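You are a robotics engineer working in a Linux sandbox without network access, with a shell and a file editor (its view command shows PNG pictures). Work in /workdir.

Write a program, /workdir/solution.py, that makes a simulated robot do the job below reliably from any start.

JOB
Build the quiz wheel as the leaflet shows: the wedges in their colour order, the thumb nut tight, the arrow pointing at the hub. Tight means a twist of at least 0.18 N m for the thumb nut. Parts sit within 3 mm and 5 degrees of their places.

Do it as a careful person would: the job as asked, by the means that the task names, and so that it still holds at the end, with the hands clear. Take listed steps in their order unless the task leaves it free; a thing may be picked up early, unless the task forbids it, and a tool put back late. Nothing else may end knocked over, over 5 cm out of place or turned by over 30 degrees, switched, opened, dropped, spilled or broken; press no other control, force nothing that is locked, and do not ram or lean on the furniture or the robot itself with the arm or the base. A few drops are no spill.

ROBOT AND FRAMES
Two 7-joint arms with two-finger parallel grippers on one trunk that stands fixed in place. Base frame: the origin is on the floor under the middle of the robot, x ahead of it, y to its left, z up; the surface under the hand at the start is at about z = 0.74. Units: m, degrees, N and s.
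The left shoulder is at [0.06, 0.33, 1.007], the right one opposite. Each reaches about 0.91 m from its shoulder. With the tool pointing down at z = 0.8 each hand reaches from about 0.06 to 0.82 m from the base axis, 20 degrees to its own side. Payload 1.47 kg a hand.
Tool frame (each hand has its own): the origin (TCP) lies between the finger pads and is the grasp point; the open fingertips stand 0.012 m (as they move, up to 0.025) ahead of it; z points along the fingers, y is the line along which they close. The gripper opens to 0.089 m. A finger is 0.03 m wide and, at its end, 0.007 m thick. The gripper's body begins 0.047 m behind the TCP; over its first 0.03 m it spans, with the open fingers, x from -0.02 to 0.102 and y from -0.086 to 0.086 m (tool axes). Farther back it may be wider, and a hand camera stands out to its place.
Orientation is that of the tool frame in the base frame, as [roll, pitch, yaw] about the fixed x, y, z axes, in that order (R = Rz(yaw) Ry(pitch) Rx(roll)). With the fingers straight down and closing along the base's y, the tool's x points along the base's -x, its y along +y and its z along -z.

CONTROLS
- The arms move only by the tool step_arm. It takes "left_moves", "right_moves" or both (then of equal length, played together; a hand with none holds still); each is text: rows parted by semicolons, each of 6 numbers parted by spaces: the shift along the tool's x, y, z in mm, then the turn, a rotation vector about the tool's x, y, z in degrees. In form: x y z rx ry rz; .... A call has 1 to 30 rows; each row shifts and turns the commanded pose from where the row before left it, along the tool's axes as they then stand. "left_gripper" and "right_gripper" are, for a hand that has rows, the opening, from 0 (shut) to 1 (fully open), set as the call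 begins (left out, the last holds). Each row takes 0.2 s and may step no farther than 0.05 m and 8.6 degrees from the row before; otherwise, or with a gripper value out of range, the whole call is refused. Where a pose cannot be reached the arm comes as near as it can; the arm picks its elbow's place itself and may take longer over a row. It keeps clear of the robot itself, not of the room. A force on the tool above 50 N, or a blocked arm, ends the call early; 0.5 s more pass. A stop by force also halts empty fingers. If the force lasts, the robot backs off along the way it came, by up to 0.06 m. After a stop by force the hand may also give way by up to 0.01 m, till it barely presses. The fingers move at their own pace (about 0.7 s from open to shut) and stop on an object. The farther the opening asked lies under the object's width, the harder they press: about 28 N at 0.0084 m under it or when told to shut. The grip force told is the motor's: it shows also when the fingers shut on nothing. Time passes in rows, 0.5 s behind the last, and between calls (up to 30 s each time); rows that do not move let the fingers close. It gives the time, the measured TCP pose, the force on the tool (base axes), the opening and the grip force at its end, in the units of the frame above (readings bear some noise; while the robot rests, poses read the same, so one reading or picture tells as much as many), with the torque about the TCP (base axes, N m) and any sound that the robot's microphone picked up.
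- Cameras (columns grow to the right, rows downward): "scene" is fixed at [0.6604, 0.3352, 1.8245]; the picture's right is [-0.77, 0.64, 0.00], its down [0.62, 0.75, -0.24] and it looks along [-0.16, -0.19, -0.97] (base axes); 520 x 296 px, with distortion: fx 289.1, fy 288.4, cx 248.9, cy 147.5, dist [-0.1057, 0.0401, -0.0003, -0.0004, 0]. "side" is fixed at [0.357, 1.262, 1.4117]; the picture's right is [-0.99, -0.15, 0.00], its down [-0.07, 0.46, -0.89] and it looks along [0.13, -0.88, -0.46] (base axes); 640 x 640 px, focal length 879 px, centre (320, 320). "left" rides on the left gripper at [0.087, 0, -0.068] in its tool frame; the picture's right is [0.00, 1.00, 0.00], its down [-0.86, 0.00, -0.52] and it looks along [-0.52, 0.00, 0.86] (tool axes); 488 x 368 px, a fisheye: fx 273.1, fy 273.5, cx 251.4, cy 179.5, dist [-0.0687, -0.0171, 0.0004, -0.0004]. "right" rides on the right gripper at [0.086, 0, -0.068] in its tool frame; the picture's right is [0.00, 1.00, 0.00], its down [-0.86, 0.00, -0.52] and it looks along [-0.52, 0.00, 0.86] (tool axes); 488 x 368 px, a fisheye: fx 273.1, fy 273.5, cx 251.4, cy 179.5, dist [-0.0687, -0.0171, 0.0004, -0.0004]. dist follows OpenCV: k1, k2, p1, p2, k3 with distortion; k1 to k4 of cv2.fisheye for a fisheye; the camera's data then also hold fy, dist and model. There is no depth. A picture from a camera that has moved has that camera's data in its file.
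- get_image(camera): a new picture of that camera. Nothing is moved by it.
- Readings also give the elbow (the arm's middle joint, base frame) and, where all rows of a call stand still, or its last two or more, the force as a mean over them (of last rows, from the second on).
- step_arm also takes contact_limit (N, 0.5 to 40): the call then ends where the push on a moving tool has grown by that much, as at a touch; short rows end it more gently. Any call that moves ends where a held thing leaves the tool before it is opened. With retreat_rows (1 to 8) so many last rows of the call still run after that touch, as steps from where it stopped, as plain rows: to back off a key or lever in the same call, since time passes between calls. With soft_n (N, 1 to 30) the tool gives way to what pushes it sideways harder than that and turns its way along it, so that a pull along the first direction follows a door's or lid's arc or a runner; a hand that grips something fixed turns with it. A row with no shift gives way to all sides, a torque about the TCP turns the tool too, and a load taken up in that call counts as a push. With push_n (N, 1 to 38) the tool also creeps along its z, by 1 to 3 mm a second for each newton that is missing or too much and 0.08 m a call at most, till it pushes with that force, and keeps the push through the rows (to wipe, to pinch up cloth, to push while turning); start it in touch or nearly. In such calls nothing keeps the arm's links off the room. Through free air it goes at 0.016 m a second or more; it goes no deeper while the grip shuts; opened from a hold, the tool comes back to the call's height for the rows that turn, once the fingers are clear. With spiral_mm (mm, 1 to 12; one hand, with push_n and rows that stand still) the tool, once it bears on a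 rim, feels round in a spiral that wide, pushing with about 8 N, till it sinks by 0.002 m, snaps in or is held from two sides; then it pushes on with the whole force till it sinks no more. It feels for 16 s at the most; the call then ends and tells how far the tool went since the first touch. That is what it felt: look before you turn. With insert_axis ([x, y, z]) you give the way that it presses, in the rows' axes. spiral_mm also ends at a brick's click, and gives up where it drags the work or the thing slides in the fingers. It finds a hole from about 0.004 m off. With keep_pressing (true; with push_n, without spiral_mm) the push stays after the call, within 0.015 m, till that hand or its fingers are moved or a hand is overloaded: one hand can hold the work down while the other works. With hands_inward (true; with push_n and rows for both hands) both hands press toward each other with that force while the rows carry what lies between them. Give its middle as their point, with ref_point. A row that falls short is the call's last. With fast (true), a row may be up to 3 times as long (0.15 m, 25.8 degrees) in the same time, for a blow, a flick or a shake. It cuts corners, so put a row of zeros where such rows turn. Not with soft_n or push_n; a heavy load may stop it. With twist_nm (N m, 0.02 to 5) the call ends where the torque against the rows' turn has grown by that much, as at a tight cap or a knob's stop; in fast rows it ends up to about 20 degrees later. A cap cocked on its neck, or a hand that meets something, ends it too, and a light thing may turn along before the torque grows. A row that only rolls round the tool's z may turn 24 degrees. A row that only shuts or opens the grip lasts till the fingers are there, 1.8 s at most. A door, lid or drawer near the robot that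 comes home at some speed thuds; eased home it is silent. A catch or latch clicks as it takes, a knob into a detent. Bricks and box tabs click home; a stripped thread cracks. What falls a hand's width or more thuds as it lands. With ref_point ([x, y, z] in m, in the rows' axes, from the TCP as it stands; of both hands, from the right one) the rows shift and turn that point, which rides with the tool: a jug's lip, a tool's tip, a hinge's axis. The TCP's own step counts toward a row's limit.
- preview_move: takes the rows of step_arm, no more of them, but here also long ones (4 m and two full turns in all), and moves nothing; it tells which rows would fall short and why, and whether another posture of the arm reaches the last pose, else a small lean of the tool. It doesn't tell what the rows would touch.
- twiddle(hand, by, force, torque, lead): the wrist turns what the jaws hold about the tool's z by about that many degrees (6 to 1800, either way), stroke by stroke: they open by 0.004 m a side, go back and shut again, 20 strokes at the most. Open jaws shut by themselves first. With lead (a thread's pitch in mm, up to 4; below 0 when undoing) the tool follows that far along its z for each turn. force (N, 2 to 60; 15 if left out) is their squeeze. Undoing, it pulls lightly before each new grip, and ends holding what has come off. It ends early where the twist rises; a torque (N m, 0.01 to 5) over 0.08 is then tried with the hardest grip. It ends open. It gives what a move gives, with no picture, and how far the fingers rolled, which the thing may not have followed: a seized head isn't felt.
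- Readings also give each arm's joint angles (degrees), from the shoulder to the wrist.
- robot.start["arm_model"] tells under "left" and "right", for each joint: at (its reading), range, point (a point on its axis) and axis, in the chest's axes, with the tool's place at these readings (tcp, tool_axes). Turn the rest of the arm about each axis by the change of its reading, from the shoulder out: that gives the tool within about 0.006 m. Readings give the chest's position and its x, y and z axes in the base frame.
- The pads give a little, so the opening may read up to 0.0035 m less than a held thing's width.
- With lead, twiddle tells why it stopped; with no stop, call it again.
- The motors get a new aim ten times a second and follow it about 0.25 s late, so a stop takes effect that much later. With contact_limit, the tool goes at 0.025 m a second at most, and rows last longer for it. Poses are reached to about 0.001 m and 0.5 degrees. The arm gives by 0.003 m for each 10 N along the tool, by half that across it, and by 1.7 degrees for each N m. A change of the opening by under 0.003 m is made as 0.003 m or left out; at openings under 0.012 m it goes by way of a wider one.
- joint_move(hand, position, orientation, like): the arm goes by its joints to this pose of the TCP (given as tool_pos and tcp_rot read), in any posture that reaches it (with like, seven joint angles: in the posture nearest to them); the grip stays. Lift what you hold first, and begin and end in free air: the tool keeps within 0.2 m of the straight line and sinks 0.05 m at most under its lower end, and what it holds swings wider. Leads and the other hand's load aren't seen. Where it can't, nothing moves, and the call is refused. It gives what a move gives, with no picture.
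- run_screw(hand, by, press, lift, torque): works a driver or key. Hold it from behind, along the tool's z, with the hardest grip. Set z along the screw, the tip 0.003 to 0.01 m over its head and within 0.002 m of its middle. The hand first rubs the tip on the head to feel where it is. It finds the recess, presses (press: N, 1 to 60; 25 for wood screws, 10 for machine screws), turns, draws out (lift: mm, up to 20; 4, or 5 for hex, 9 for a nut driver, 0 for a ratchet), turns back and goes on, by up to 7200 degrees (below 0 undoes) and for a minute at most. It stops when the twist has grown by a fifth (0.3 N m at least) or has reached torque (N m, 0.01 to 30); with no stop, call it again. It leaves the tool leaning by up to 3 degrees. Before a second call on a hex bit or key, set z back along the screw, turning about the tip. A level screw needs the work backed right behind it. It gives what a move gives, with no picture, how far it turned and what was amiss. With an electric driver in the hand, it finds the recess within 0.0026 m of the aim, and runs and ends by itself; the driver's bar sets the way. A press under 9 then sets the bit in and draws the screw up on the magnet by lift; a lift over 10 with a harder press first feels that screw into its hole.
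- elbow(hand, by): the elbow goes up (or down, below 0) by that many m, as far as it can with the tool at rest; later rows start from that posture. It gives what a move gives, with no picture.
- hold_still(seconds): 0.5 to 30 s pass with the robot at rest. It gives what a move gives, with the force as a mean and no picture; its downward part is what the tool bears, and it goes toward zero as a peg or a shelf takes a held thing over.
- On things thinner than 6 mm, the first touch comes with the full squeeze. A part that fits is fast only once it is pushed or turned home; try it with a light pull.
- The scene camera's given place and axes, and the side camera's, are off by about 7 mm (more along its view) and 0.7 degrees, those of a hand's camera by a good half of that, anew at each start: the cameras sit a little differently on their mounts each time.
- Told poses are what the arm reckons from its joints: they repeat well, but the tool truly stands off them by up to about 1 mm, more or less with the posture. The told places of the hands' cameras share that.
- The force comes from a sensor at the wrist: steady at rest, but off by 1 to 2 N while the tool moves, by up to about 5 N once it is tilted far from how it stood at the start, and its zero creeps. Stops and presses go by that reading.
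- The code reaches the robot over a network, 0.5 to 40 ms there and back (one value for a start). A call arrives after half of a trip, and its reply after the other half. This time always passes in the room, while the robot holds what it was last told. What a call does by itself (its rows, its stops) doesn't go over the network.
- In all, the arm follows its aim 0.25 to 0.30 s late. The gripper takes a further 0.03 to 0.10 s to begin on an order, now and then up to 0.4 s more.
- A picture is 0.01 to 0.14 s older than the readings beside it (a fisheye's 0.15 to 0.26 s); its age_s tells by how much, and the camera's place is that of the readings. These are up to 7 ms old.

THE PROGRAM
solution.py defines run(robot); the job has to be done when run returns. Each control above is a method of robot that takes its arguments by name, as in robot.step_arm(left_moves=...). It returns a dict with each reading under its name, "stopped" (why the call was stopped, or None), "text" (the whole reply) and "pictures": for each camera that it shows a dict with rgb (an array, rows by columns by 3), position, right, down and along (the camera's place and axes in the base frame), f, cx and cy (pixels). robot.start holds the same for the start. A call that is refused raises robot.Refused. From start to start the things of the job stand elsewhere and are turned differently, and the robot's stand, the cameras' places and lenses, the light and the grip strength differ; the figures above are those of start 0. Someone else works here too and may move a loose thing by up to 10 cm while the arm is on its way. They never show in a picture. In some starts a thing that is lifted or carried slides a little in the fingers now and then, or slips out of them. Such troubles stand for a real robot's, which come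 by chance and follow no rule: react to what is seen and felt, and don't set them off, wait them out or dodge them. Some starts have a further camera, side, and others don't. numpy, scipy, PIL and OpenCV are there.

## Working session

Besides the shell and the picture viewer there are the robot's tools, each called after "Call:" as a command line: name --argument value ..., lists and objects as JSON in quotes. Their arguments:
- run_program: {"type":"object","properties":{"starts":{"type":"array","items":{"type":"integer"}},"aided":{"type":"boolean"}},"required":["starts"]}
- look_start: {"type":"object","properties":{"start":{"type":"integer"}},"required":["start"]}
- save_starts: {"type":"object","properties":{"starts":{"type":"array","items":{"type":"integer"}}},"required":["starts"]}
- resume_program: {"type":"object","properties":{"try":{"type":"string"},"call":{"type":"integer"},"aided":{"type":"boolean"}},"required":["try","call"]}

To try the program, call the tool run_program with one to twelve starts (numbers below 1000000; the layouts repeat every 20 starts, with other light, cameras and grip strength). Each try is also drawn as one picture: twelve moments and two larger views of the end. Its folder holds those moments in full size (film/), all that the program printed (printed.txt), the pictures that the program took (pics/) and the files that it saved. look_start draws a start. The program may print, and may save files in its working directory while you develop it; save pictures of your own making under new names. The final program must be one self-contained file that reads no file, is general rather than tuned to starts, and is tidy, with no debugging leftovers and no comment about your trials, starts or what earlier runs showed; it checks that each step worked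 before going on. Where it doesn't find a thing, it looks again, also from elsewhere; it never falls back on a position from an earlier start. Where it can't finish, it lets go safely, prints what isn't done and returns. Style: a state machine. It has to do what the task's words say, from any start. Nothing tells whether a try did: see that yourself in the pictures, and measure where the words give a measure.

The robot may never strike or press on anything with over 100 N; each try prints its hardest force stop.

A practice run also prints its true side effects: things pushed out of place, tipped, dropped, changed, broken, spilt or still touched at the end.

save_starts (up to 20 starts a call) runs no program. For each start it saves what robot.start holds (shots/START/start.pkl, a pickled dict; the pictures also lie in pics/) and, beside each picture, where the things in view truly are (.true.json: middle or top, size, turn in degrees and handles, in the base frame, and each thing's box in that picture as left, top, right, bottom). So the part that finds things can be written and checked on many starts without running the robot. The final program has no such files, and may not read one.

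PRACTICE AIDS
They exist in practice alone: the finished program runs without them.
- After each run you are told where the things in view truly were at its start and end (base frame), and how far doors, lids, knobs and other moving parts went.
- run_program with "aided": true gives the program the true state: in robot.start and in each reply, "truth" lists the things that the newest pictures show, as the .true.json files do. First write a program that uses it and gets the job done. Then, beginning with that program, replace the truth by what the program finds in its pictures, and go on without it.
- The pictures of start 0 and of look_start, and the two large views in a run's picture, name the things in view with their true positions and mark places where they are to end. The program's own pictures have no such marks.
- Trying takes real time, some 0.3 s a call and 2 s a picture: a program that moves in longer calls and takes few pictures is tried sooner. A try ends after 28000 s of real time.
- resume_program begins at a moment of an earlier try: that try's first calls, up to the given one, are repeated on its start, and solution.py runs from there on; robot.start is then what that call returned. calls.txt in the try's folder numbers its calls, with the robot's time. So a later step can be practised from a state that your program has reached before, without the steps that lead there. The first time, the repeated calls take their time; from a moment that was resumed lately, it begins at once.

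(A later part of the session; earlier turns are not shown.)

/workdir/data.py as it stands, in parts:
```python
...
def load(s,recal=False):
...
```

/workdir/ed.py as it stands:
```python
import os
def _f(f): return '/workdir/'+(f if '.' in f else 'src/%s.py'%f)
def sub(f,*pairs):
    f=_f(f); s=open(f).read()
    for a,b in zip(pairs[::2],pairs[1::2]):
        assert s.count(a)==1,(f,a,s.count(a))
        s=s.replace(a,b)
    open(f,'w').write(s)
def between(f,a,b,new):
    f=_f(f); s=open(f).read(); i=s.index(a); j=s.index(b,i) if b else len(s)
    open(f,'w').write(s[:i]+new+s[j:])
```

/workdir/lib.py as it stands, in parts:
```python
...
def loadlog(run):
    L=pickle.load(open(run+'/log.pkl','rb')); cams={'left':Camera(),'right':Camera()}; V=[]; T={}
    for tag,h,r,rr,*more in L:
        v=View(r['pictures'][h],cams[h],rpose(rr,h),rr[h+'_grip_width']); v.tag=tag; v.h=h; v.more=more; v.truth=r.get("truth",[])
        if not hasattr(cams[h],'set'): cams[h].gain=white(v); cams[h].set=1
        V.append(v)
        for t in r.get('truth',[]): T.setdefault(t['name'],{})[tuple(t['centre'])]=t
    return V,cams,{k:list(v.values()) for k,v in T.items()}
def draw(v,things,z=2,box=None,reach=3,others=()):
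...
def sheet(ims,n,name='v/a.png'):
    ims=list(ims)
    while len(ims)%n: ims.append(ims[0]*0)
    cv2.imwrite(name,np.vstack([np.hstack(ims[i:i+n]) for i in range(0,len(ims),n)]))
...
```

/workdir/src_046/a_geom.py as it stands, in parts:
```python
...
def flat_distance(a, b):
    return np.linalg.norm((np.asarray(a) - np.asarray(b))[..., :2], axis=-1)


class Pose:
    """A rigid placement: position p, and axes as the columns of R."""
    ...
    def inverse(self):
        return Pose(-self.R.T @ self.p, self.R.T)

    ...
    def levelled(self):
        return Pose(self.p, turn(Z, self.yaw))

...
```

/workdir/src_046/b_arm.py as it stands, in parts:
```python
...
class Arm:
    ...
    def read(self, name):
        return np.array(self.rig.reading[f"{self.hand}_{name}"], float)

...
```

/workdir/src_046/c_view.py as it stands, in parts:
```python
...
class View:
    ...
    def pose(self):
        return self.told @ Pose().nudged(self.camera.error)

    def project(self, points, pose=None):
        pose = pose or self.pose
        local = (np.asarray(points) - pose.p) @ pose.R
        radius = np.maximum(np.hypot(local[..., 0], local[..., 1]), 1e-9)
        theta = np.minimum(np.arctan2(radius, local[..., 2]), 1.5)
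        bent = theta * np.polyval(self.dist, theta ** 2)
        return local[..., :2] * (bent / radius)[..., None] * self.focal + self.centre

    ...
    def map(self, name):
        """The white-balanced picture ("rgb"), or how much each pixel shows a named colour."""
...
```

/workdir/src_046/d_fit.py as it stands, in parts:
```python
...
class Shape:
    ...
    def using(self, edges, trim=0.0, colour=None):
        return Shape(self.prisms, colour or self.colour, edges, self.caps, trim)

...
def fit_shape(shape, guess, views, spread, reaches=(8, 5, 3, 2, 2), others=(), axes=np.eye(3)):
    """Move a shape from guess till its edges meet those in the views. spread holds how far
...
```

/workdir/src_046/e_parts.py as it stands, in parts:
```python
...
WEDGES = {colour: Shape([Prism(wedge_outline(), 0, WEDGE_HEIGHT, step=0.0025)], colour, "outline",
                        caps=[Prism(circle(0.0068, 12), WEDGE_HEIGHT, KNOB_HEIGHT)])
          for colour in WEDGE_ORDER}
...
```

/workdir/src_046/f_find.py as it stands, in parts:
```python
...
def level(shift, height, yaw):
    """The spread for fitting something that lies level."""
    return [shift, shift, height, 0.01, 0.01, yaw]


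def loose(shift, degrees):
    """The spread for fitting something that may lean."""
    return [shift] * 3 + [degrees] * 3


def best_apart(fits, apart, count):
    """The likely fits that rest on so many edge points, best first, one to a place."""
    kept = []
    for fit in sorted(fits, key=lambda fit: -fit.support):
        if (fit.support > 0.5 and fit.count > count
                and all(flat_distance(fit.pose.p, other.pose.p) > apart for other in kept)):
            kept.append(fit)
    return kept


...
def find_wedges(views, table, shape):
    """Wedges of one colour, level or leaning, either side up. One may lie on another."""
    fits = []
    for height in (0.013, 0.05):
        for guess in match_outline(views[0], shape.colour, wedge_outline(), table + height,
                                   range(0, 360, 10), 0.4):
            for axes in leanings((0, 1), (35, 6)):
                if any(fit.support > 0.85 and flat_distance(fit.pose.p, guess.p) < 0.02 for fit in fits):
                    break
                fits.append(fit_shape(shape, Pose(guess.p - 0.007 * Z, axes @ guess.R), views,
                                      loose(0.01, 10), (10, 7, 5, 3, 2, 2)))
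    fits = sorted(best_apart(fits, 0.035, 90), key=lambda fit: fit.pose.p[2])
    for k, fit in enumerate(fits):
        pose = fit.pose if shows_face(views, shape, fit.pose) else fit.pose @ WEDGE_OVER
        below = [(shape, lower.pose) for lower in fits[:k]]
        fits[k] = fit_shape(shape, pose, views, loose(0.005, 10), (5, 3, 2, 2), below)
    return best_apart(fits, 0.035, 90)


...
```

View /workdir/v/a.png

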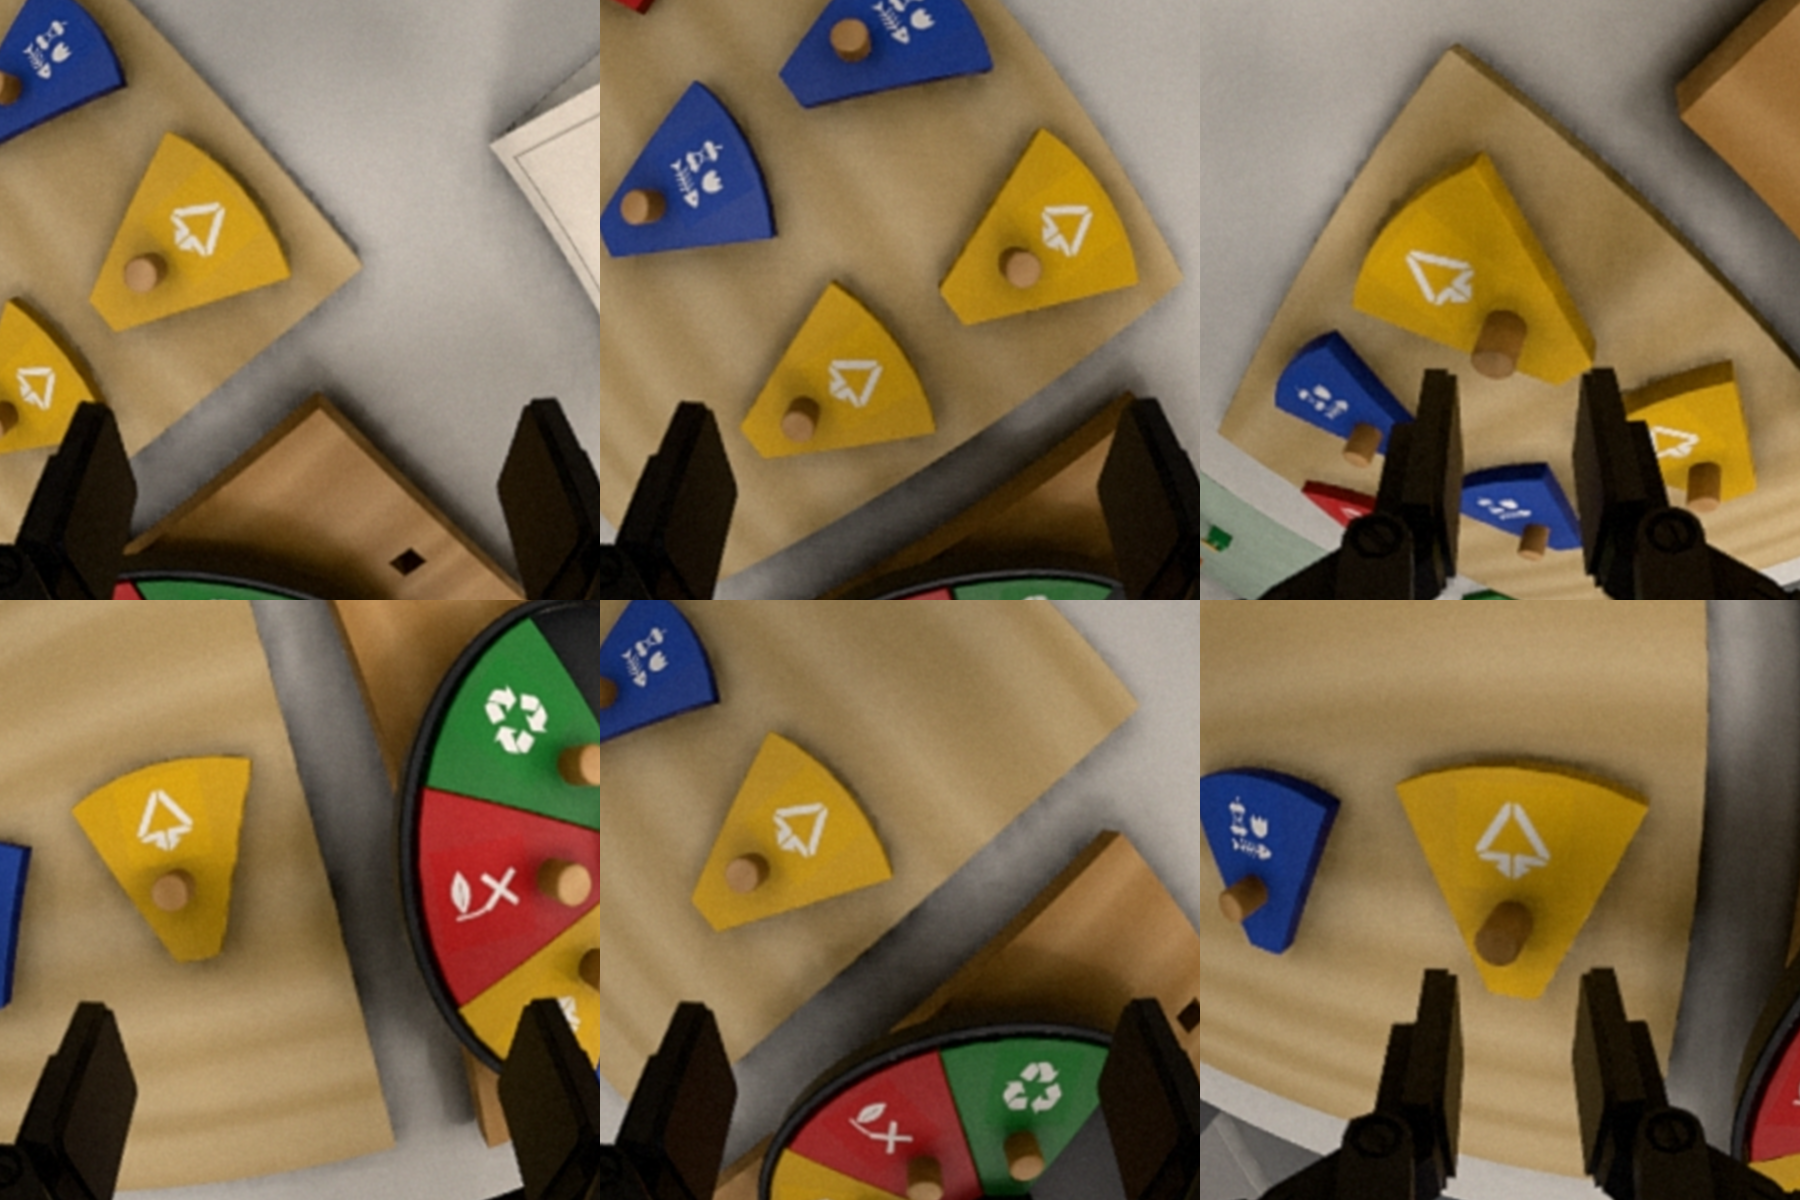

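```bash
cd /workdir && cat data.py | head -40; cat > t71.py <<'E'
exec(open('data.py').read())
V,cams,T=loadlog('runs/046_start348')
ims=[]
for pair in ((39,40),(69,70),(71,72)):
    vs=[V[i] for i in pair]
    for v in vs: v.camera.error,v.camera.gain=v.more; v.maps.clear()
    fits=find_wedges(vs,0.74,WEDGES['yellow'])
    print(pair,vs[0].camera.gain,[(round(f.support,2),f.count,round(f.pose.tilt,1),(f.pose.p*1000).round(1)) for f in fits])
    v=vs[0]; im=draw(v,[(WEDGES['yellow'],f.pose) for f in fits],z=3); c=v.project(fits[0].pose.p if pair[0]!=39 else max(fits,key=lambda f:f.pose.p[0]).pose.p)
    ims.append(cv2.getRectSubPix(im,(480,480),(float(c[0]*3),float(c[1]*3-60))))
    m=cv2.resize(np.repeat((v.map('yellow')*255).astype(np.uint8)[...,None],3,2),None,fx=3,fy=3)
    ims.append(cv2.getRectSubPix(m,(480,480),(float(c[0]*3),float(c[1]*3-60))))
sheet(ims[::2]+ims[1::2],3)
E
python3 t71.py
```

```text
import os
os.environ['OPENBLAS_NUM_THREADS']='1'
exec(open('/workdir/lib.py').read())
import time,sys
RUNS={int(r.split('start')[1]):r for r in sorted(glob.glob('/workdir/runs/00[78]_start*'))}
def load(s,recal=False):
    run=RUNS[s]; V,cams,T=loadlog(run); f=run+'/cal.pkl'
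    if recal or not os.path.exists(f):
        out={}
        for h in ('right','left'):
            vs=[v for v in V if v.h==h]; balance_colours(vs[0])
            t=time.time(); b=find_base(vs[0],0.74); t1=time.time()-t
            if b is None: print(s,h,'no base in mid'); b=find_base(vs[1],0.74)
            b,sup=calibrate(cams[h],vs[:5],BASE,b)
            tr=T['quiz wheel base'][0]
            print(s,h,'sup %.2f'%sup,(b([.015,0,0])-[*tr['centre'][:2],0.762])*1000,'yaw %.2f'%wrap(b.yaw-tr['yaw']-90),cams[h].error*1000,cams[h].gain,'%.1f %.1f'%(t1,time.time()-t))
            out[h]=(cams[h].error,cams[h].gain,b.p,b.R)
        pickle.dump(out,open(f,'wb'))
    out=pickle.load(open(f,'rb'))
    for h in out: cams[h].error,cams[h].gain=out[h][:2]
    return V,T,Pose(*out['right'][2:])
def tagged(V,tag,h=None): return [v for v in V if v.tag==tag and h in (None,v.h)]
(39, 40) [0.95 1.   1.06] [(np.float64(0.93), 170, np.float64(2.9), array([599. , 237. , 745.4])), (np.float64(0.83), 135, np.float64(18.0), array([698.1, 239. , 747.7])), (np.float64(0.51), 210, np.float64(22.9), array([730.2, 223.7, 739.2]))]
(69, 70) [0.95 1.   1.06] [(np.float64(0.81), 210, np.float64(5.1), array([600.9, 238.3, 748.5]))]
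(71, 72) [0.95 1.   1.06] [(np.float64(0.8), 210, np.float64(17.7), array([599.8, 239.4, 747.2]))]
```

View /workdir/v/a.png

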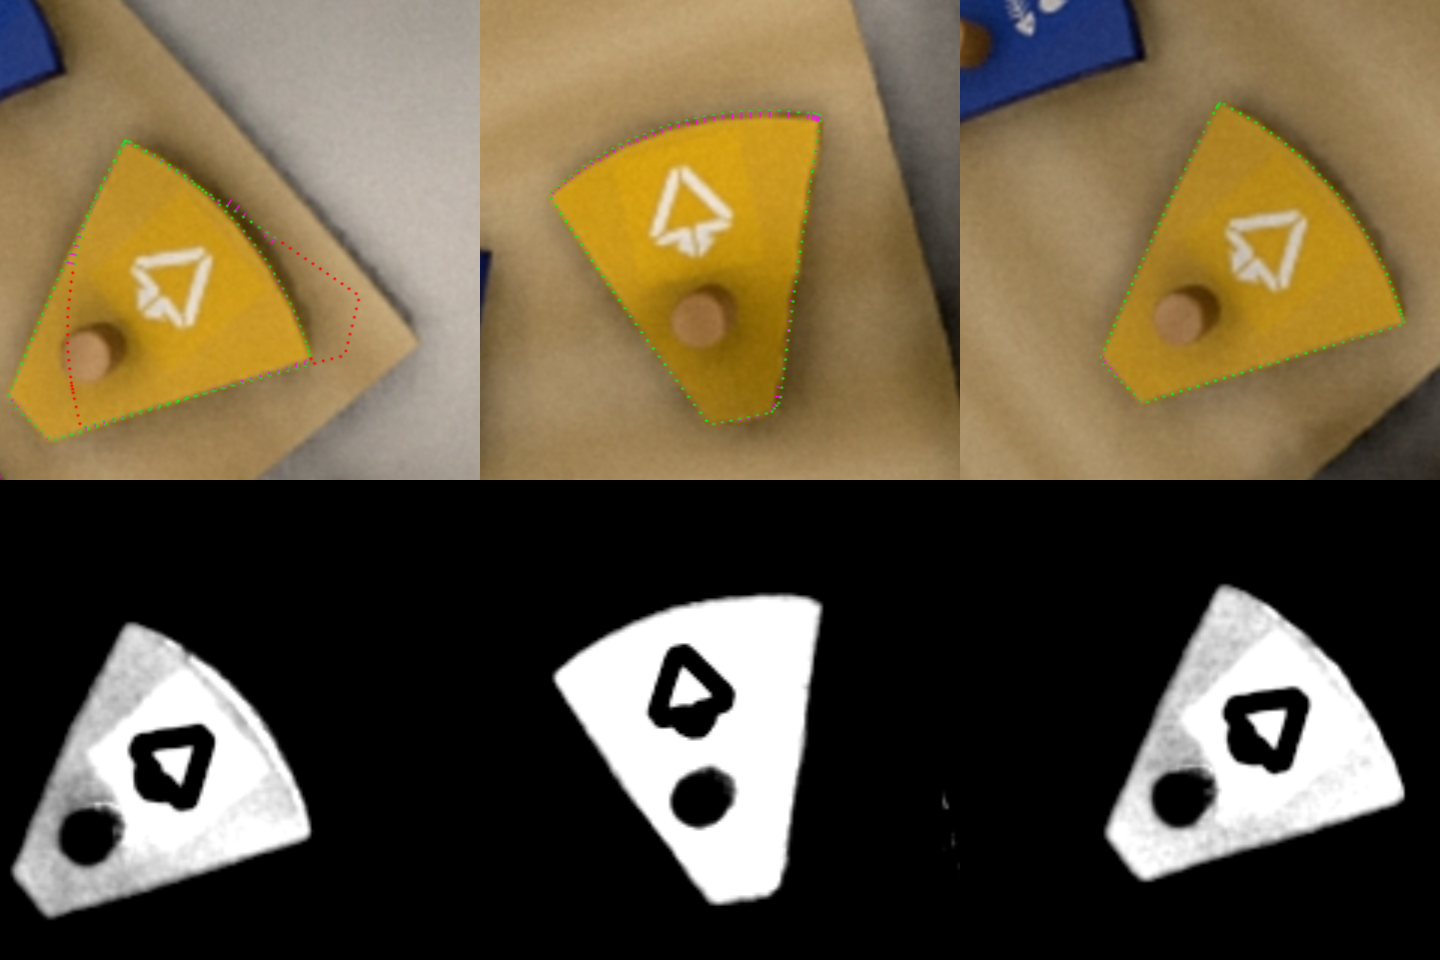

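```bash
cd /workdir && cat lib.py | head -50; python3 - <<'E'
import pickle
L=pickle.load(open('runs/046_start348/log.pkl','rb'))
print([x for x in L[40][2]['truth'] if 'yellow' in x['name']])
L=pickle.load(open('runs/046_start341/log.pkl','rb'))
print([x for l in L[12:16] for x in l[2]['truth'] if 'red' in x['name']][:2])
E
```

```text
import pickle, json, glob, os
for f in sorted(glob.glob('/workdir/src/[a-h]_*.py')): exec(compile(open(f).read(),f,'exec'))
np.set_printoptions(precision=2,suppress=True,linewidth=170)
def rpose(r,h): return Pose(r[h+'_tool_pos'],Rotation.from_euler('xyz',r[h+'_tcp_rot'],degrees=True).as_matrix())
def white(v):
    im=v.raw; mx=im.max(2); mn=im.min(2); m=(mx>90)&(mx<250)&(mn>0.75*mx)
    return 1/np.median(im[m]/im[m].mean(1,keepdims=True),0)
def loadlog(run):
    L=pickle.load(open(run+'/log.pkl','rb')); cams={'left':Camera(),'right':Camera()}; V=[]; T={}
    for tag,h,r,rr,*more in L:
        v=View(r['pictures'][h],cams[h],rpose(rr,h),rr[h+'_grip_width']); v.tag=tag; v.h=h; v.more=more; v.truth=r.get("truth",[])
        if not hasattr(cams[h],'set'): cams[h].gain=white(v); cams[h].set=1
        V.append(v)
        for t in r.get('truth',[]): T.setdefault(t['name'],{})[tuple(t['centre'])]=t
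    return V,cams,{k:list(v.values()) for k,v in T.items()}
def draw(v,things,z=2,box=None,reach=3,others=()):
    im=cv2.resize(v.raw[:,:,::-1].astype(np.uint8),None,fx=z,fy=z,interpolation=cv2.INTER_CUBIC); P=[]
    for shape,pose in things:
        pts,px,n=shape.contour(pose,v,list(others)+[t for t in things if t[1] is not pose and t[0].prisms is not shape.prisms])
        if not len(pts): continue
        o,w=find_edges(v,shape,px,n,reach); P.append(px)
        for a,b,c in zip(px,px+o[:,None]*n,w):
            f=lambda q:tuple(int(round(x)) for x in ((q+0.5)*z-0.5)*8)
            cv2.circle(im,f(a),6,(0,255,0) if c>0.5 else (0,0,255),-1,cv2.LINE_AA,3)
            if c>0.5: cv2.line(im,f(a),f(b),(255,0,255),1,cv2.LINE_AA,3)
    if box:
        c=(np.vstack(P).min(0)+np.vstack(P).max(0))/2 if P else v.centre
        im=cv2.getRectSubPix(im,(box*z,box*z),tuple(float(round(x)) for x in c*z))
    return im
def sheet(ims,n,name='v/a.png'):
    ims=list(ims)
    while len(ims)%n: ims.append(ims[0]*0)
    cv2.imwrite(name,np.vstack([np.hstack(ims[i:i+n]) for i in range(0,len(ims),n)]))
def fitdims(make,d0,poses,views,spread,dsp,reaches=(8,5,3,3,2,2,2),bias=0.05):
    "joint fit of dims (mm) and poses; make(d,i)"
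    from scipy.spatial import cKDTree
    nd=len(d0); n=len(poses); x=np.r_[np.zeros(6*n),np.array(d0)/1000,0]; prior=x.copy()
    sp=np.r_[list(np.r_[spread[:3],np.radians(spread[3:])])*n,np.ones(nd)*dsp/1000,bias]
    for reach in reaches:
        M=[];D=[]
        for i,g in enumerate(poses):
            sh=make(x[6*n:-1],i); ms=match_edges(sh,g.nudged(x[6*i:6*i+6]),views[i] if isinstance(views[0],list) else views,reach,())
            allp=lambda s:np.vstack([np.c_[p.points,p.faces+100*k] for k,p in enumerate(s.prisms)])
            A=allp(sh); tg=np.vstack([p.tangents for p in sh.prisms]); J=[]
            for e in np.eye(nd):
                B=allp(make(x[6*n:-1]+e*1e-5,i)); dd=B[cKDTree(B).query(A)[1],:3]-A[:,:3]; J.append((dd-tg*(dd*tg).sum(1)[:,None])/1e-5)
            J=np.stack(J,2); tr=cKDTree(A[:,:3])
            M+=[(i,m,J[tr.query(m[1])[1]]) for m in ms]
        dc=x[6*n:-1].copy()
        res=lambda v:np.concatenate([((m[0].project(poses[i].nudged(v[6*i:6*i+6])(m[1]+J@(v[6*n:-1]-dc)))-m[2])*m[3]).sum(1)+v[-1] for i,m,J in M])
[{'name': 'yellow wedge', 'centre': [0.708, 0.238, 0.761], 'size': [0.072, 0.074, 0.026], 'yaw': -91.0, 'tilt': 0, 'foot_top_z': [0.748, 0.774]}, {'name': 'yellow wedge', 'centre': [0.61, 0.238, 0.761], 'size': [0.072, 0.074, 0.026], 'yaw': -93.0, 'tilt': 0, 'foot_top_z': [0.748, 0.774]}]
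[{'name': 'red wedge', 'centre': [0.313, 0.294, 0.761], 'size': [0.072, 0.074, 0.026], 'yaw': -10.0, 'tilt': 0, 'foot_top_z': [0.748, 0.774]}, {'name': 'red wedge', 'centre': [0.506, 0.574, 0.757], 'size': [0.072, 0.074, 0.026], 'yaw': 142.0, 'tilt': 11, 'foot_top_z': [0.735, 0.779]}]
```

```bash
cd /workdir && cat > t72.py <<'E'
import glob,re,pickle,numpy as np,collections
rows=[]
for f in sorted(glob.glob('runs/0*/trace.txt')):
    if int(f[5:8]) not in (27,35,42,44,46): continue
    run=f[:-10]
    try: L=pickle.load(open(run+'/log.pkl','rb'))
    except Exception: continue
    looks=[]
    for l in open(f):
        if l.startswith('   look #'): looks.append(int(l.split()[1][1:]))
        if 'look_closely call' in l and 'wedge' in l and 'None' not in l:
            col=re.search(r"'(\w+) wedge",l).group(1); p=np.array([float(x) for x in re.search(r"'\[(.*?)\]",l).group(1).split()])/1000
            tilt=float(re.search(r'tilt ([\d.]+)',l).group(1))
            T=[t for t in L[looks[-1]][2].get('truth') or [] if t['name']==col+' wedge']
            if not T: continue
            t=min(T,key=lambda t:np.linalg.norm(np.array(t['centre'][:2])-p[:2]))
            rows.append((run,col,looks[-2],looks[-1],tilt,t['tilt'],t['centre']))
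pickle.dump(rows,open('wt.pkl','wb'))
for col in('red','green','blue','yellow'):
    e=np.array([abs(r[4]-r[5]) for r in rows if r[1]==col]); print(col,len(e),np.percentile(e,[50,90,97,100]).round(1))
print([(r[0][5:],r[1][0],r[3],r[4],r[5]) for r in rows if abs(r[4]-r[5])>5])
print(sorted(r[5] for r in rows if r[5]>2))
E
python3 t72.py
```

```text
red 124 [1.4 2.7 3.6 8.7]
green 125 [ 1.3  3.4  5.3 14.3]
blue 126 [1.1 2.3 3.2 4.4]
yellow 125 [ 1.6  4.4  7.7 18. ]
[('027_start161', 'g', 57, 5.6, 0), ('027_start161', 'y', 71, 7.1, 0), ('027_start168', 'g', 54, 6.4, 0), ('035_start188', 'g', 59, 5.2, 0), ('042_start300', 'y', 37, 7.6, 0), ('042_start306', 'y', 69, 8.0, 0), ('042_start308', 'y', 38, 6.8, 0), ('042_start308', 'y', 64, 10.1, 0), ('042_start312', 'g', 27, 7.2, 0), ('044_start327', 'y', 39, 5.3, 0), ('046_start341', 'r', 31, 8.7, 0), ('046_start348', 'y', 40, 18.0, 0), ('046_start348', 'y', 72, 17.7, 0), ('046_start348', 'y', 78, 6.8, 0), ('046_start352', 'y', 37, 5.3, 0), ('046_start354', 'g', 27, 14.3, 0)]
[8, 8, 8, 8, 8, 8, 8, 8, 8, 8, 8, 9, 9, 9, 9, 9, 9, 9, 9, 9, 9, 9, 9, 10, 10, 10, 11, 11, 11, 11, 11, 11, 11, 11, 11, 12, 12, 12, 12, 12, 12, 23]
```

```bash
cd /workdir && cat > t73.py <<'E'
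exec(open('data.py').read())
rows=pickle.load(open('wt.pkl','rb'))
rows=[r for r in rows if r[5]>2 or r[4]>4]
out=[]; last=None
for run,col,a,b,tilt,true,c in rows:
    if run!=last: V,cams,T=loadlog(run); last=run
    vs=[V[a],V[b]]
    for v in vs: v.camera.error,v.camera.gain=v.more; v.maps.clear()
    sh=WEDGES[col]
    fits=find_wedges(vs,0.74,sh)
    if not fits: continue
    f=min(fits,key=lambda f:flat_distance(f.pose([0.008,0,0]),c))
    g=fit_shape(sh,f.pose,vs,loose(0.005,10),(5,3,2,2))
    mid=Pose([0.009,0,0.007]); lv=(f.pose@mid).levelled()@mid.inverse()
    l=fit_shape(sh,lv,vs,level(0.005,0.005,5),(5,3,2,2))
    out.append((true,round(f.pose.tilt,1),round(f.support,2),round(g.support,2),round(l.support,2),col[0],run[5:],a))
for o in sorted(out,key=lambda o:(o[0]>0,o[4]-o[2])): print('%d fit %.0f sup %.2f/%.2f level %.2f %s'%o[:6],end=' | ')
E
timeout 570 python3 t73.py
```

```text
0 fit 18 sup 0.83/0.78 level 0.70 y | 0 fit 7 sup 0.81/0.80 level 0.71 y | 0 fit 18 sup 0.80/0.80 level 0.72 y | 0 fit 7 sup 0.88/0.88 level 0.80 g | 0 fit 4 sup 0.91/0.91 level 0.84 b | 0 fit 4 sup 0.94/0.94 level 0.89 r | 0 fit 5 sup 0.83/0.83 level 0.78 y | 0 fit 5 sup 0.84/0.85 level 0.79 y | 0 fit 5 sup 0.90/0.90 level 0.86 y | 0 fit 9 sup 0.81/0.82 level 0.77 r | 0 fit 4 sup 0.93/0.93 level 0.89 y | 0 fit 3 sup 0.80/0.80 level 0.76 y | 0 fit 5 sup 0.85/0.89 level 0.82 y | 0 fit 10 sup 0.81/0.81 level 0.78 y | 0 fit 4 sup 0.81/0.81 level 0.78 y | 0 fit 4 sup 0.82/0.82 level 0.79 y | 0 fit 4 sup 0.82/0.82 level 0.80 r | 0 fit 8 sup 0.82/0.82 level 0.80 y | 0 fit 2 sup 0.82/0.82 level 0.80 y | 0 fit 2 sup 0.83/0.82 level 0.82 y | 0 fit 4 sup 0.95/0.95 level 0.94 g | 0 fit 14 sup 0.80/0.70 level 0.79 g | 0 fit 6 sup 0.94/0.94 level 0.93 g | 0 fit 7 sup 0.82/0.81 level 0.81 y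 | 0 fit 4 sup 0.83/0.83 level 0.83 g | 0 fit 6 sup 0.98/0.98 level 0.99 g | 0 fit 5 sup 0.96/0.96 level 0.97 g | 0 fit 8 sup 0.82/0.82 level 0.83 y | 0 fit 4 sup 0.83/0.83 level 0.87 b | 0 fit 4 sup 0.86/0.86 level 0.92 b | 23 fit 25 sup 0.98/0.83 level 0.45 y | 12 fit 14 sup 0.92/0.92 level 0.55 r | 8 fit 11 sup 0.93/0.93 level 0.60 g | 11 fit 13 sup 0.97/0.97 level 0.65 r | 12 fit 12 sup 0.86/0.86 level 0.54 r | 8 fit 8 sup 0.98/0.98 level 0.67 g | 9 fit 10 sup 0.98/0.98 level 0.68 r | 8 fit 9 sup 0.98/0.98 level 0.69 g | 11 fit 12 sup 0.98/0.98 level 0.70 r | 12 fit 13 sup 0.92/0.92 level 0.65 g | 11 fit 11 sup 0.97/0.97 level 0.70 r | 8 fit 8 sup 0.99/0.99 level 0.72 g | 10 fit 12 sup 0.98/0.98 level 0.72 r | 12 fit 11 sup 0.89/0.89 level 0.63 r | 9 fit 11 sup 0.94/0.94 level 0.68 r | 9 fit 9 sup 0.92/0.92 level 0.67 r | 11 fit 13 sup 0.99/0.99 level 0.74 r | 12 fit 13 sup 0.94/0.94 level 0.69 g | 12 fit 12 sup 0.93/0.93 level 0.68 g | 8 fit 9 sup 0.99/0.99 level 0.75 g | 8 fit 8 sup 0.98/0.98 level 0.74 g | 8 fit 10 sup 0.99/0.99 level 0.75 r | 11 fit 13 sup 0.98/0.98 level 0.74 r | 8 fit 8 sup 0.97/0.97 level 0.73 g | 11 fit 15 sup 0.95/0.95 level 0.73 r | 8 fit 9 sup 0.99/0.99 level 0.77 r | 11 fit 12 sup 0.93/0.93 level 0.72 r | 9 fit 10 sup 0.99/0.99 level 0.80 r | 11 fit 13 sup 0.94/0.94 level 0.76 r | 9 fit 11 sup 0.98/0.98 level 0.81 r | 9 fit 11 sup 0.99/0.99 level 0.83 r | 10 fit 12 sup 0.95/0.95 level 0.79 g | 9 fit 11 sup 0.98/0.98 level 0.83 r | 9 fit 10 sup 0.94/0.94 level 0.79 g | 9 fit 11 sup 0.93/0.93 level 0.79 r | 8 fit 12 sup 0.92/0.92 level 0.78 r | 10 fit 12 sup 0.87/0.87 level 0.73 g | 8 fit 10 sup 0.95/0.95 level 0.81 r | 9 fit 11 sup 0.93/0.93 level 0.81 g | 11 fit 10 sup 0.80/0.80 level 0.70 r | 9 fit 8 sup 0.85/0.85 level 0.75 g | 9 fit 11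 sup 0.93/0.93 level 0.85 g | 
```

```bash
cd /workdir && cat > t74.py <<'E'
exec(open('data.py').read())
rows=pickle.load(open('wt.pkl','rb'))
rows=[r for r in rows if r[5]>2 or r[4]>4]
out=[]; last=None
for run,col,a,b,tilt,true,c in rows:
    if run!=last: V,cams,T=loadlog(run); last=run
    vs=[V[a],V[b]]
    for v in vs: v.camera.error,v.camera.gain=v.more; v.maps.clear()
    sh=WEDGES[col]
    fits=find_wedges(vs,0.74,sh)
    if not fits: continue
    f=min(fits,key=lambda f:flat_distance(f.pose([0.008,0,0]),c))
    mid=Pose([0.009,0,0.007]); lv=(f.pose@mid).levelled()@mid.inverse()
    o=[true,f.pose.tilt]
    for mode in('all','top'):
        s2=sh.using(mode)
        for st,sp in((f.pose,loose(0.005,10)),(lv,loose(0.005,10)),(lv,level(0.005,0.005,5))):
            g=fit_shape(s2,st,vs,sp,(5,3,2,2)); o+=[g.pose.tilt,g.support]
    out.append(o)
out=np.array(out); np.save('wt.npy',out)
E
timeout 570 python3 t74.py; python3 - <<'E'
import numpy as np
np.set_printoptions(precision=2,suppress=True,linewidth=170)
o=np.load('/workdir/wt.npy'); t=o[:,0]
def rep(n,e): print(n,'flat',np.percentile(e[t==0],[50,90,100]).round(1),'lean',np.percentile(abs(e-t)[t>0],[50,90,100]).round(1))
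rep('now',o[:,1])
for k,n in((2,'all'),(8,'top')):
    rep(n+' from fit',o[:,k]); rep(n+' from level',o[:,k+2]); rep(n+' best',np.where(o[:,k+1]>o[:,k+3],o[:,k],o[:,k+2]))
    d=np.maximum(o[:,k+1],o[:,k+3])-o[:,k+5]; print(' gain over level: flat',np.sort(d[t==0])[-6:],'lean',np.sort(d[t>0])[:6])
E
```

```text
now flat [ 5.3 10.5 18. ] lean [1.5 2.4 3.6]
all from fit flat [ 4.3  7.  17.1] lean [1.  2.1 3. ]
all from level flat [2.  4.6 7.5] lean [0.9 2.  2.9]
all best flat [2.5 5.8 7.5] lean [0.9 2.  2.9]
 gain over level: flat [0.03 0.03 0.04 0.05 0.06 0.08] lean [0.06 0.06 0.07 0.09 0.09 0.1 ]
top from fit flat [2.8 5.8 6.7] lean [0.7 2.2 3.4]
top from level flat [2.2 5.2 6.4] lean [0.7 2.1 7.8]
top best flat [2.6 5.5 6.7] lean [0.7 2.2 7.8]
 gain over level: flat [0.03 0.03 0.04 0.1  0.13 0.14] lean [0.14 0.15 0.15 0.17 0.18 0.18]
```

```bash
cd /workdir && python3 - <<'E'
exec(open('ed.py').read())
sub('f_find','''def best_apart(fits, apart, count):
    """The likely fits that rest on so many edge points, best first, one to a place."""
    kept = []
    for fit in sorted(fits, key=lambda fit: -fit.support):
''','''def best_apart(fits, apart, count, lean_cost=0.0):
    """The likely fits that rest on so many edge points, best first, one to a place. Each
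    degree of lean counts against a fit by lean_cost."""
    kept = []
    for fit in sorted(fits, key=lambda fit: lean_cost * fit.pose.tilt - fit.support):
''','best_apart(fits, 0.035, 90), key','best_apart(fits, 0.035, 90, lean_cost=0.005), key')
E
cat > t75.py <<'E'
exec(open('data.py').read())
rows=pickle.load(open('wt.pkl','rb'))
rows=[r for r in rows if r[5]>2 or r[4]>4]
out=[]; last=None
for run,col,a,b,tilt,true,c in rows:
    if run!=last: V,cams,T=loadlog(run); last=run
    vs=[V[a],V[b]]
    for v in vs: v.camera.error,v.camera.gain=v.more; v.maps.clear()
    fits=find_wedges(vs,0.74,WEDGES[col])
    f=min(fits,key=lambda f:flat_distance(f.pose([0.008,0,0]),c))
    out.append((true,tilt,f.pose.tilt,f.support))
o=np.array(out); print(o[(abs(o[:,0]-o[:,2])>6)|(abs(o[:,1]-o[:,2])>3)]); print(np.sort(o[:,3])[:8])
E
timeout 570 python3 t75.py
```

```text
[[ 0.    7.1   7.28  0.81]
 [ 0.    6.4   6.51  0.98]
 [ 0.    7.6   7.58  0.82]
 [ 0.    8.    3.15  0.79]
 [ 0.    6.8   6.79  0.82]
 [ 0.   10.1   0.13  0.78]
 [ 0.    7.2   7.17  0.88]
 [ 0.    5.3   2.11  0.82]
 [ 0.    8.7   8.65  0.81]
 [ 0.   18.    9.67  0.75]
 [ 0.   17.7   3.59  0.76]
 [ 0.    6.8   2.76  0.79]
 [ 0.   14.3  14.35  0.8 ]]
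[0.75 0.76 0.78 0.79 0.79 0.8  0.8  0.81]
```

```bash
cd /workdir && cat > t71.py <<'E'
exec(open('data.py').read())
V,cams,T=loadlog('runs/046_start354')
ims=[]
vs=[V[26],V[27]]
for v in vs: v.camera.error,v.camera.gain=v.more; v.maps.clear()
fits=find_wedges(vs,0.74,WEDGES['green'])
print([(round(float(f.support),2),f.count,round(float(f.pose.tilt),1),(f.pose.p*1000).round(1)) for f in fits])
for v in vs:
    im=draw(v,[(WEDGES['green'],f.pose) for f in fits],z=3); c=v.project(fits[0].pose.p)
    ims.append(cv2.getRectSubPix(im,(560,560),(float(c[0]*3),float(c[1]*3))))
sheet(ims,2)
E
python3 t71.py; grep -A9 "look #27 " runs/046_start354/trace.txt | cut -c1-170
```

```text
[(0.86, 202, 1.9, array([420.8, 333.7, 747.5])), (0.8, 210, 14.3, array([381.1, 479.2, 749.6]))]
   look #27 left
  look_closely call 140 cpu 3.8 ('green wedge', '[381.1 479.2 749.6] yaw -31.7 tilt 14.3')
  plan_grip call 140 cpu 0.2 ('placing', 'cost 0.0 lean 14 roll -68 open 27', 'twist 0', 'tips', array([ 0. ,  0. , 12.5]))
   look #28 left
   fit take green sup 0.72 n105 moved [ 0.2 -0.2 -1.3] [-0.3  2.1  0.6]
   call 146 step_arm left {'contact_limit': 4} -> row 14 (left): touch [386.7 488.8 786.1] F [-1.5, 0.1, 1.8] T [-0.01, -0.09, 0.01] w 0.0264 t 269.7
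   shut 0.0127 [387.  489.  786.5] F [0.2 0.5 0.7] T [ 0.05 -0.13  0.03]
  take call 147 cpu 0.1 ('green wedge', 0.0127, array([0.2, 0. , 0. ]))
   look #29 left
   fit measure_held green sup 1.00 n75 moved [-1.4 -0.8 -4.6] [ 4.3 -5.6 -0.5]
```

View /workdir/v/a.png

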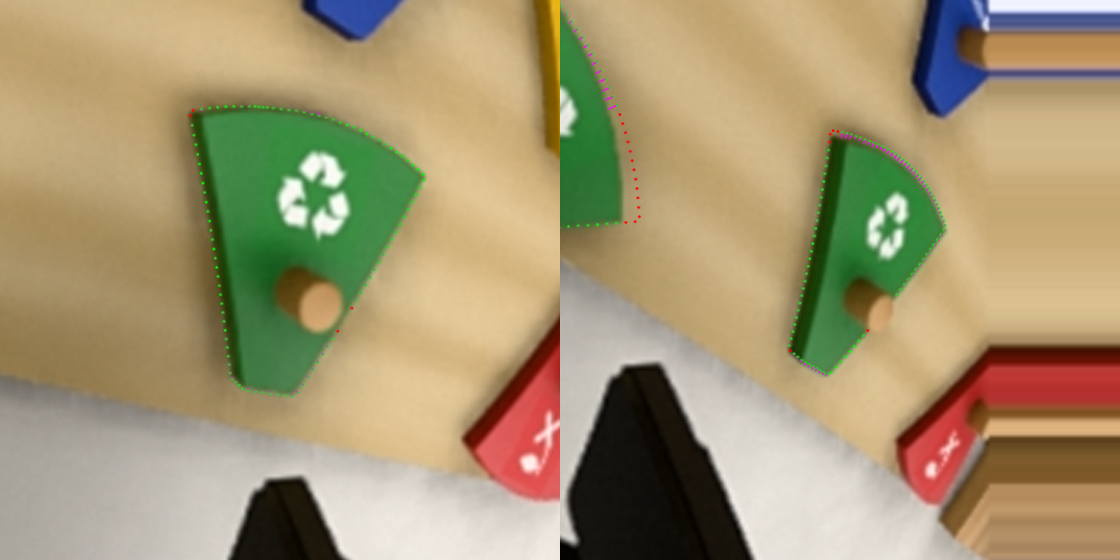

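```bash
cd /workdir; python3 - <<'E'
import json
j=json.load(open('/workdir/shots/0/pics/000_scene.true.json'))
print(str(j)[:1500])
E
```

```text
{'time_s': 0.0, 'things': [{'name': 'quiz wheel base', 'centre': [0.564, 0.043, 0.782], 'size': [0.17, 0.26, 0.084], 'yaw': -88.0, 'tilt': 0, 'foot_top_z': [0.74, 0.823], 'box': [178, 109, 258, 185]}, {'name': 'bearing collar', 'centre': [0.557, -0.099, 0.758], 'size': [0.03, 0.03, 0.012], 'yaw': -115.0, 'tilt': 0, 'foot_top_z': [0.752, 0.764], 'box': [193, 114, 201, 122]}, {'name': 'wheel dish', 'centre': [0.62, -0.241, 0.767], 'size': [0.2, 0.2, 0.03], 'yaw': 89.0, 'tilt': 0, 'foot_top_z': [0.752, 0.782], 'box': [138, 80, 188, 126]}, {'name': 'blue wedge', 'centre': [0.657, 0.338, 0.761], 'size': [0.072, 0.074, 0.026], 'yaw': -92.0, 'tilt': 0, 'foot_top_z': [0.748, 0.774], 'box': [237, 214, 259, 235]}, {'name': 'yellow wedge', 'centre': [0.685, 0.195, 0.761], 'size': [0.072, 0.074, 0.026], 'yaw': 22.0, 'tilt': 0, 'foot_top_z': [0.748, 0.774], 'box': [209, 190, 230, 209]}, {'name': 'red wedge', 'centre': [0.461, 0.238, 0.761], 'size': [0.072, 0.074, 0.026], 'yaw': -98.0, 'tilt': 0, 'foot_top_z': [0.748, 0.774], 'box': [260, 160, 281, 179]}, {'name': 'green wedge', 'centre': [0.461, 0.338, 0.761], 'size': [0.072, 0.074, 0.026], 'yaw': -84.0, 'tilt': 0, 'foot_top_z': [0.748, 0.774], 'box': [277, 178, 298, 200]}, {'name': 'blue wedge', 'centre': [0.559, 0.338, 0.761], 'size': [0.072, 0.074, 0.026], 'yaw': -99.0, 'tilt': 0, 'foot_top_z': [0.748, 0.774], 'box': [258, 197, 280, 217]}, {'name': 'yellow wedge', 'centre': [0.559, 0.238, 0.761], 'size': [0.072, 0.074, 0.026], 'yaw': -
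```

View /workdir/start0/pics/000_side.png

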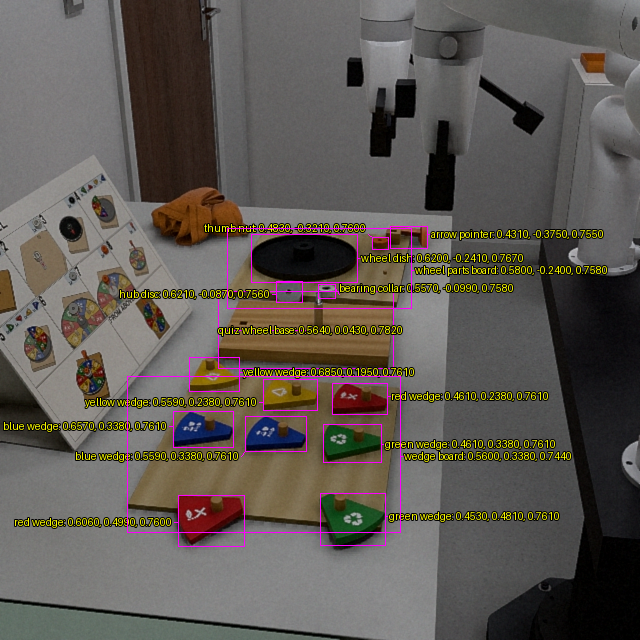

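```bash
cd /workdir && cat build.sh && ./build.sh && wc -l solution.py && awk 'length>115' solution.py | wc -l && cp solution.py final_047.py && python3 -m py_compile solution.py && diff final_045.py final_047.py; grep -n "print(\|open(\|truth\|imwrite" solution.py
```

```text
#!/bin/sh
# build.sh [extra dev files]
cat src/[a-z]_*.py "$@" > solution.py && python3 -m py_compile solution.py && wc -l solution.py
2012 solution.py
2012 solution.py
0
789,790c789,791
< def best_apart(fits, apart, count):
<     """The likely fits that rest on so many edge points, best first, one to a place."""
---
> def best_apart(fits, apart, count, lean_cost=0.0):
>     """The likely fits that rest on so many edge points, best first, one to a place. Each
>     degree of lean counts against a fit by lean_cost."""
792c793
<     for fit in sorted(fits, key=lambda fit: -fit.support):
---
>     for fit in sorted(fits, key=lambda fit: lean_cost * fit.pose.tilt - fit.support):
896c897
<     fits = sorted(best_apart(fits, 0.035, 90), key=lambda fit: fit.pose.p[2])
---
>     fits = sorted(best_apart(fits, 0.035, 90, lean_cost=0.005), key=lambda fit: fit.pose.p[2])
1297,1298c1298,1299
<     def raised(self, arm, pose):
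<         """The pose lifted, if need be, till hand and load are clear of all on the table."""
---
>     def raised(self, arm, pose, headroom=HEADROOM):
>         """The pose lifted, if need be, till hand and load are so far above the table."""
1302c1303,1316
<         return pose.shifted(Z * max(0, self.bench.table + HEADROOM - pose(points)[:, 2].min()))
---
>         return pose.shifted(Z * max(0, self.bench.table + headroom - pose(points)[:, 2].min()))
> 
>     def ascent(self, arm, clear):
>         """The way up. A load is drawn in from the table's edges as it rises, if nothing tall is near."""
>         held, bench = self.held[arm], self.bench
>         if not held:
>             return [clear]
>         low = self.raised(arm, arm.aim, HEADROOM / 2)
>         inside = Pose(np.clip(clear.p, bench.middle - [0.01, 0.35, 0], bench.middle + [1, 0.35, 1]), clear.R)
>         things = bench.obstacles(arm) + bench.lying()
>         free = arm.posture(inside) is not None and all(
>             crowding(shape, tool @ place, things, margin=0.005) < np.inf for tool in arm.line(low, inside, 0.02)
>             for shape, place in ((held.grip.hand, Pose()), (held.part.shape, held.pose)))
>         return [low, inside] if free else [clear]
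1309c1323
<                 arm.go(clear)
---
>                 arm.go(*self.ascent(arm, clear))
1992:                print(f"The {arm.hand} hand could not withdraw: {setback}.")
2005:                print(f"Setback while trying to {state.value}: {setback}.")
2008:        print("Not done: " + "; ".join(step.value for step in undone) if undone else "The wheel is built.")
```

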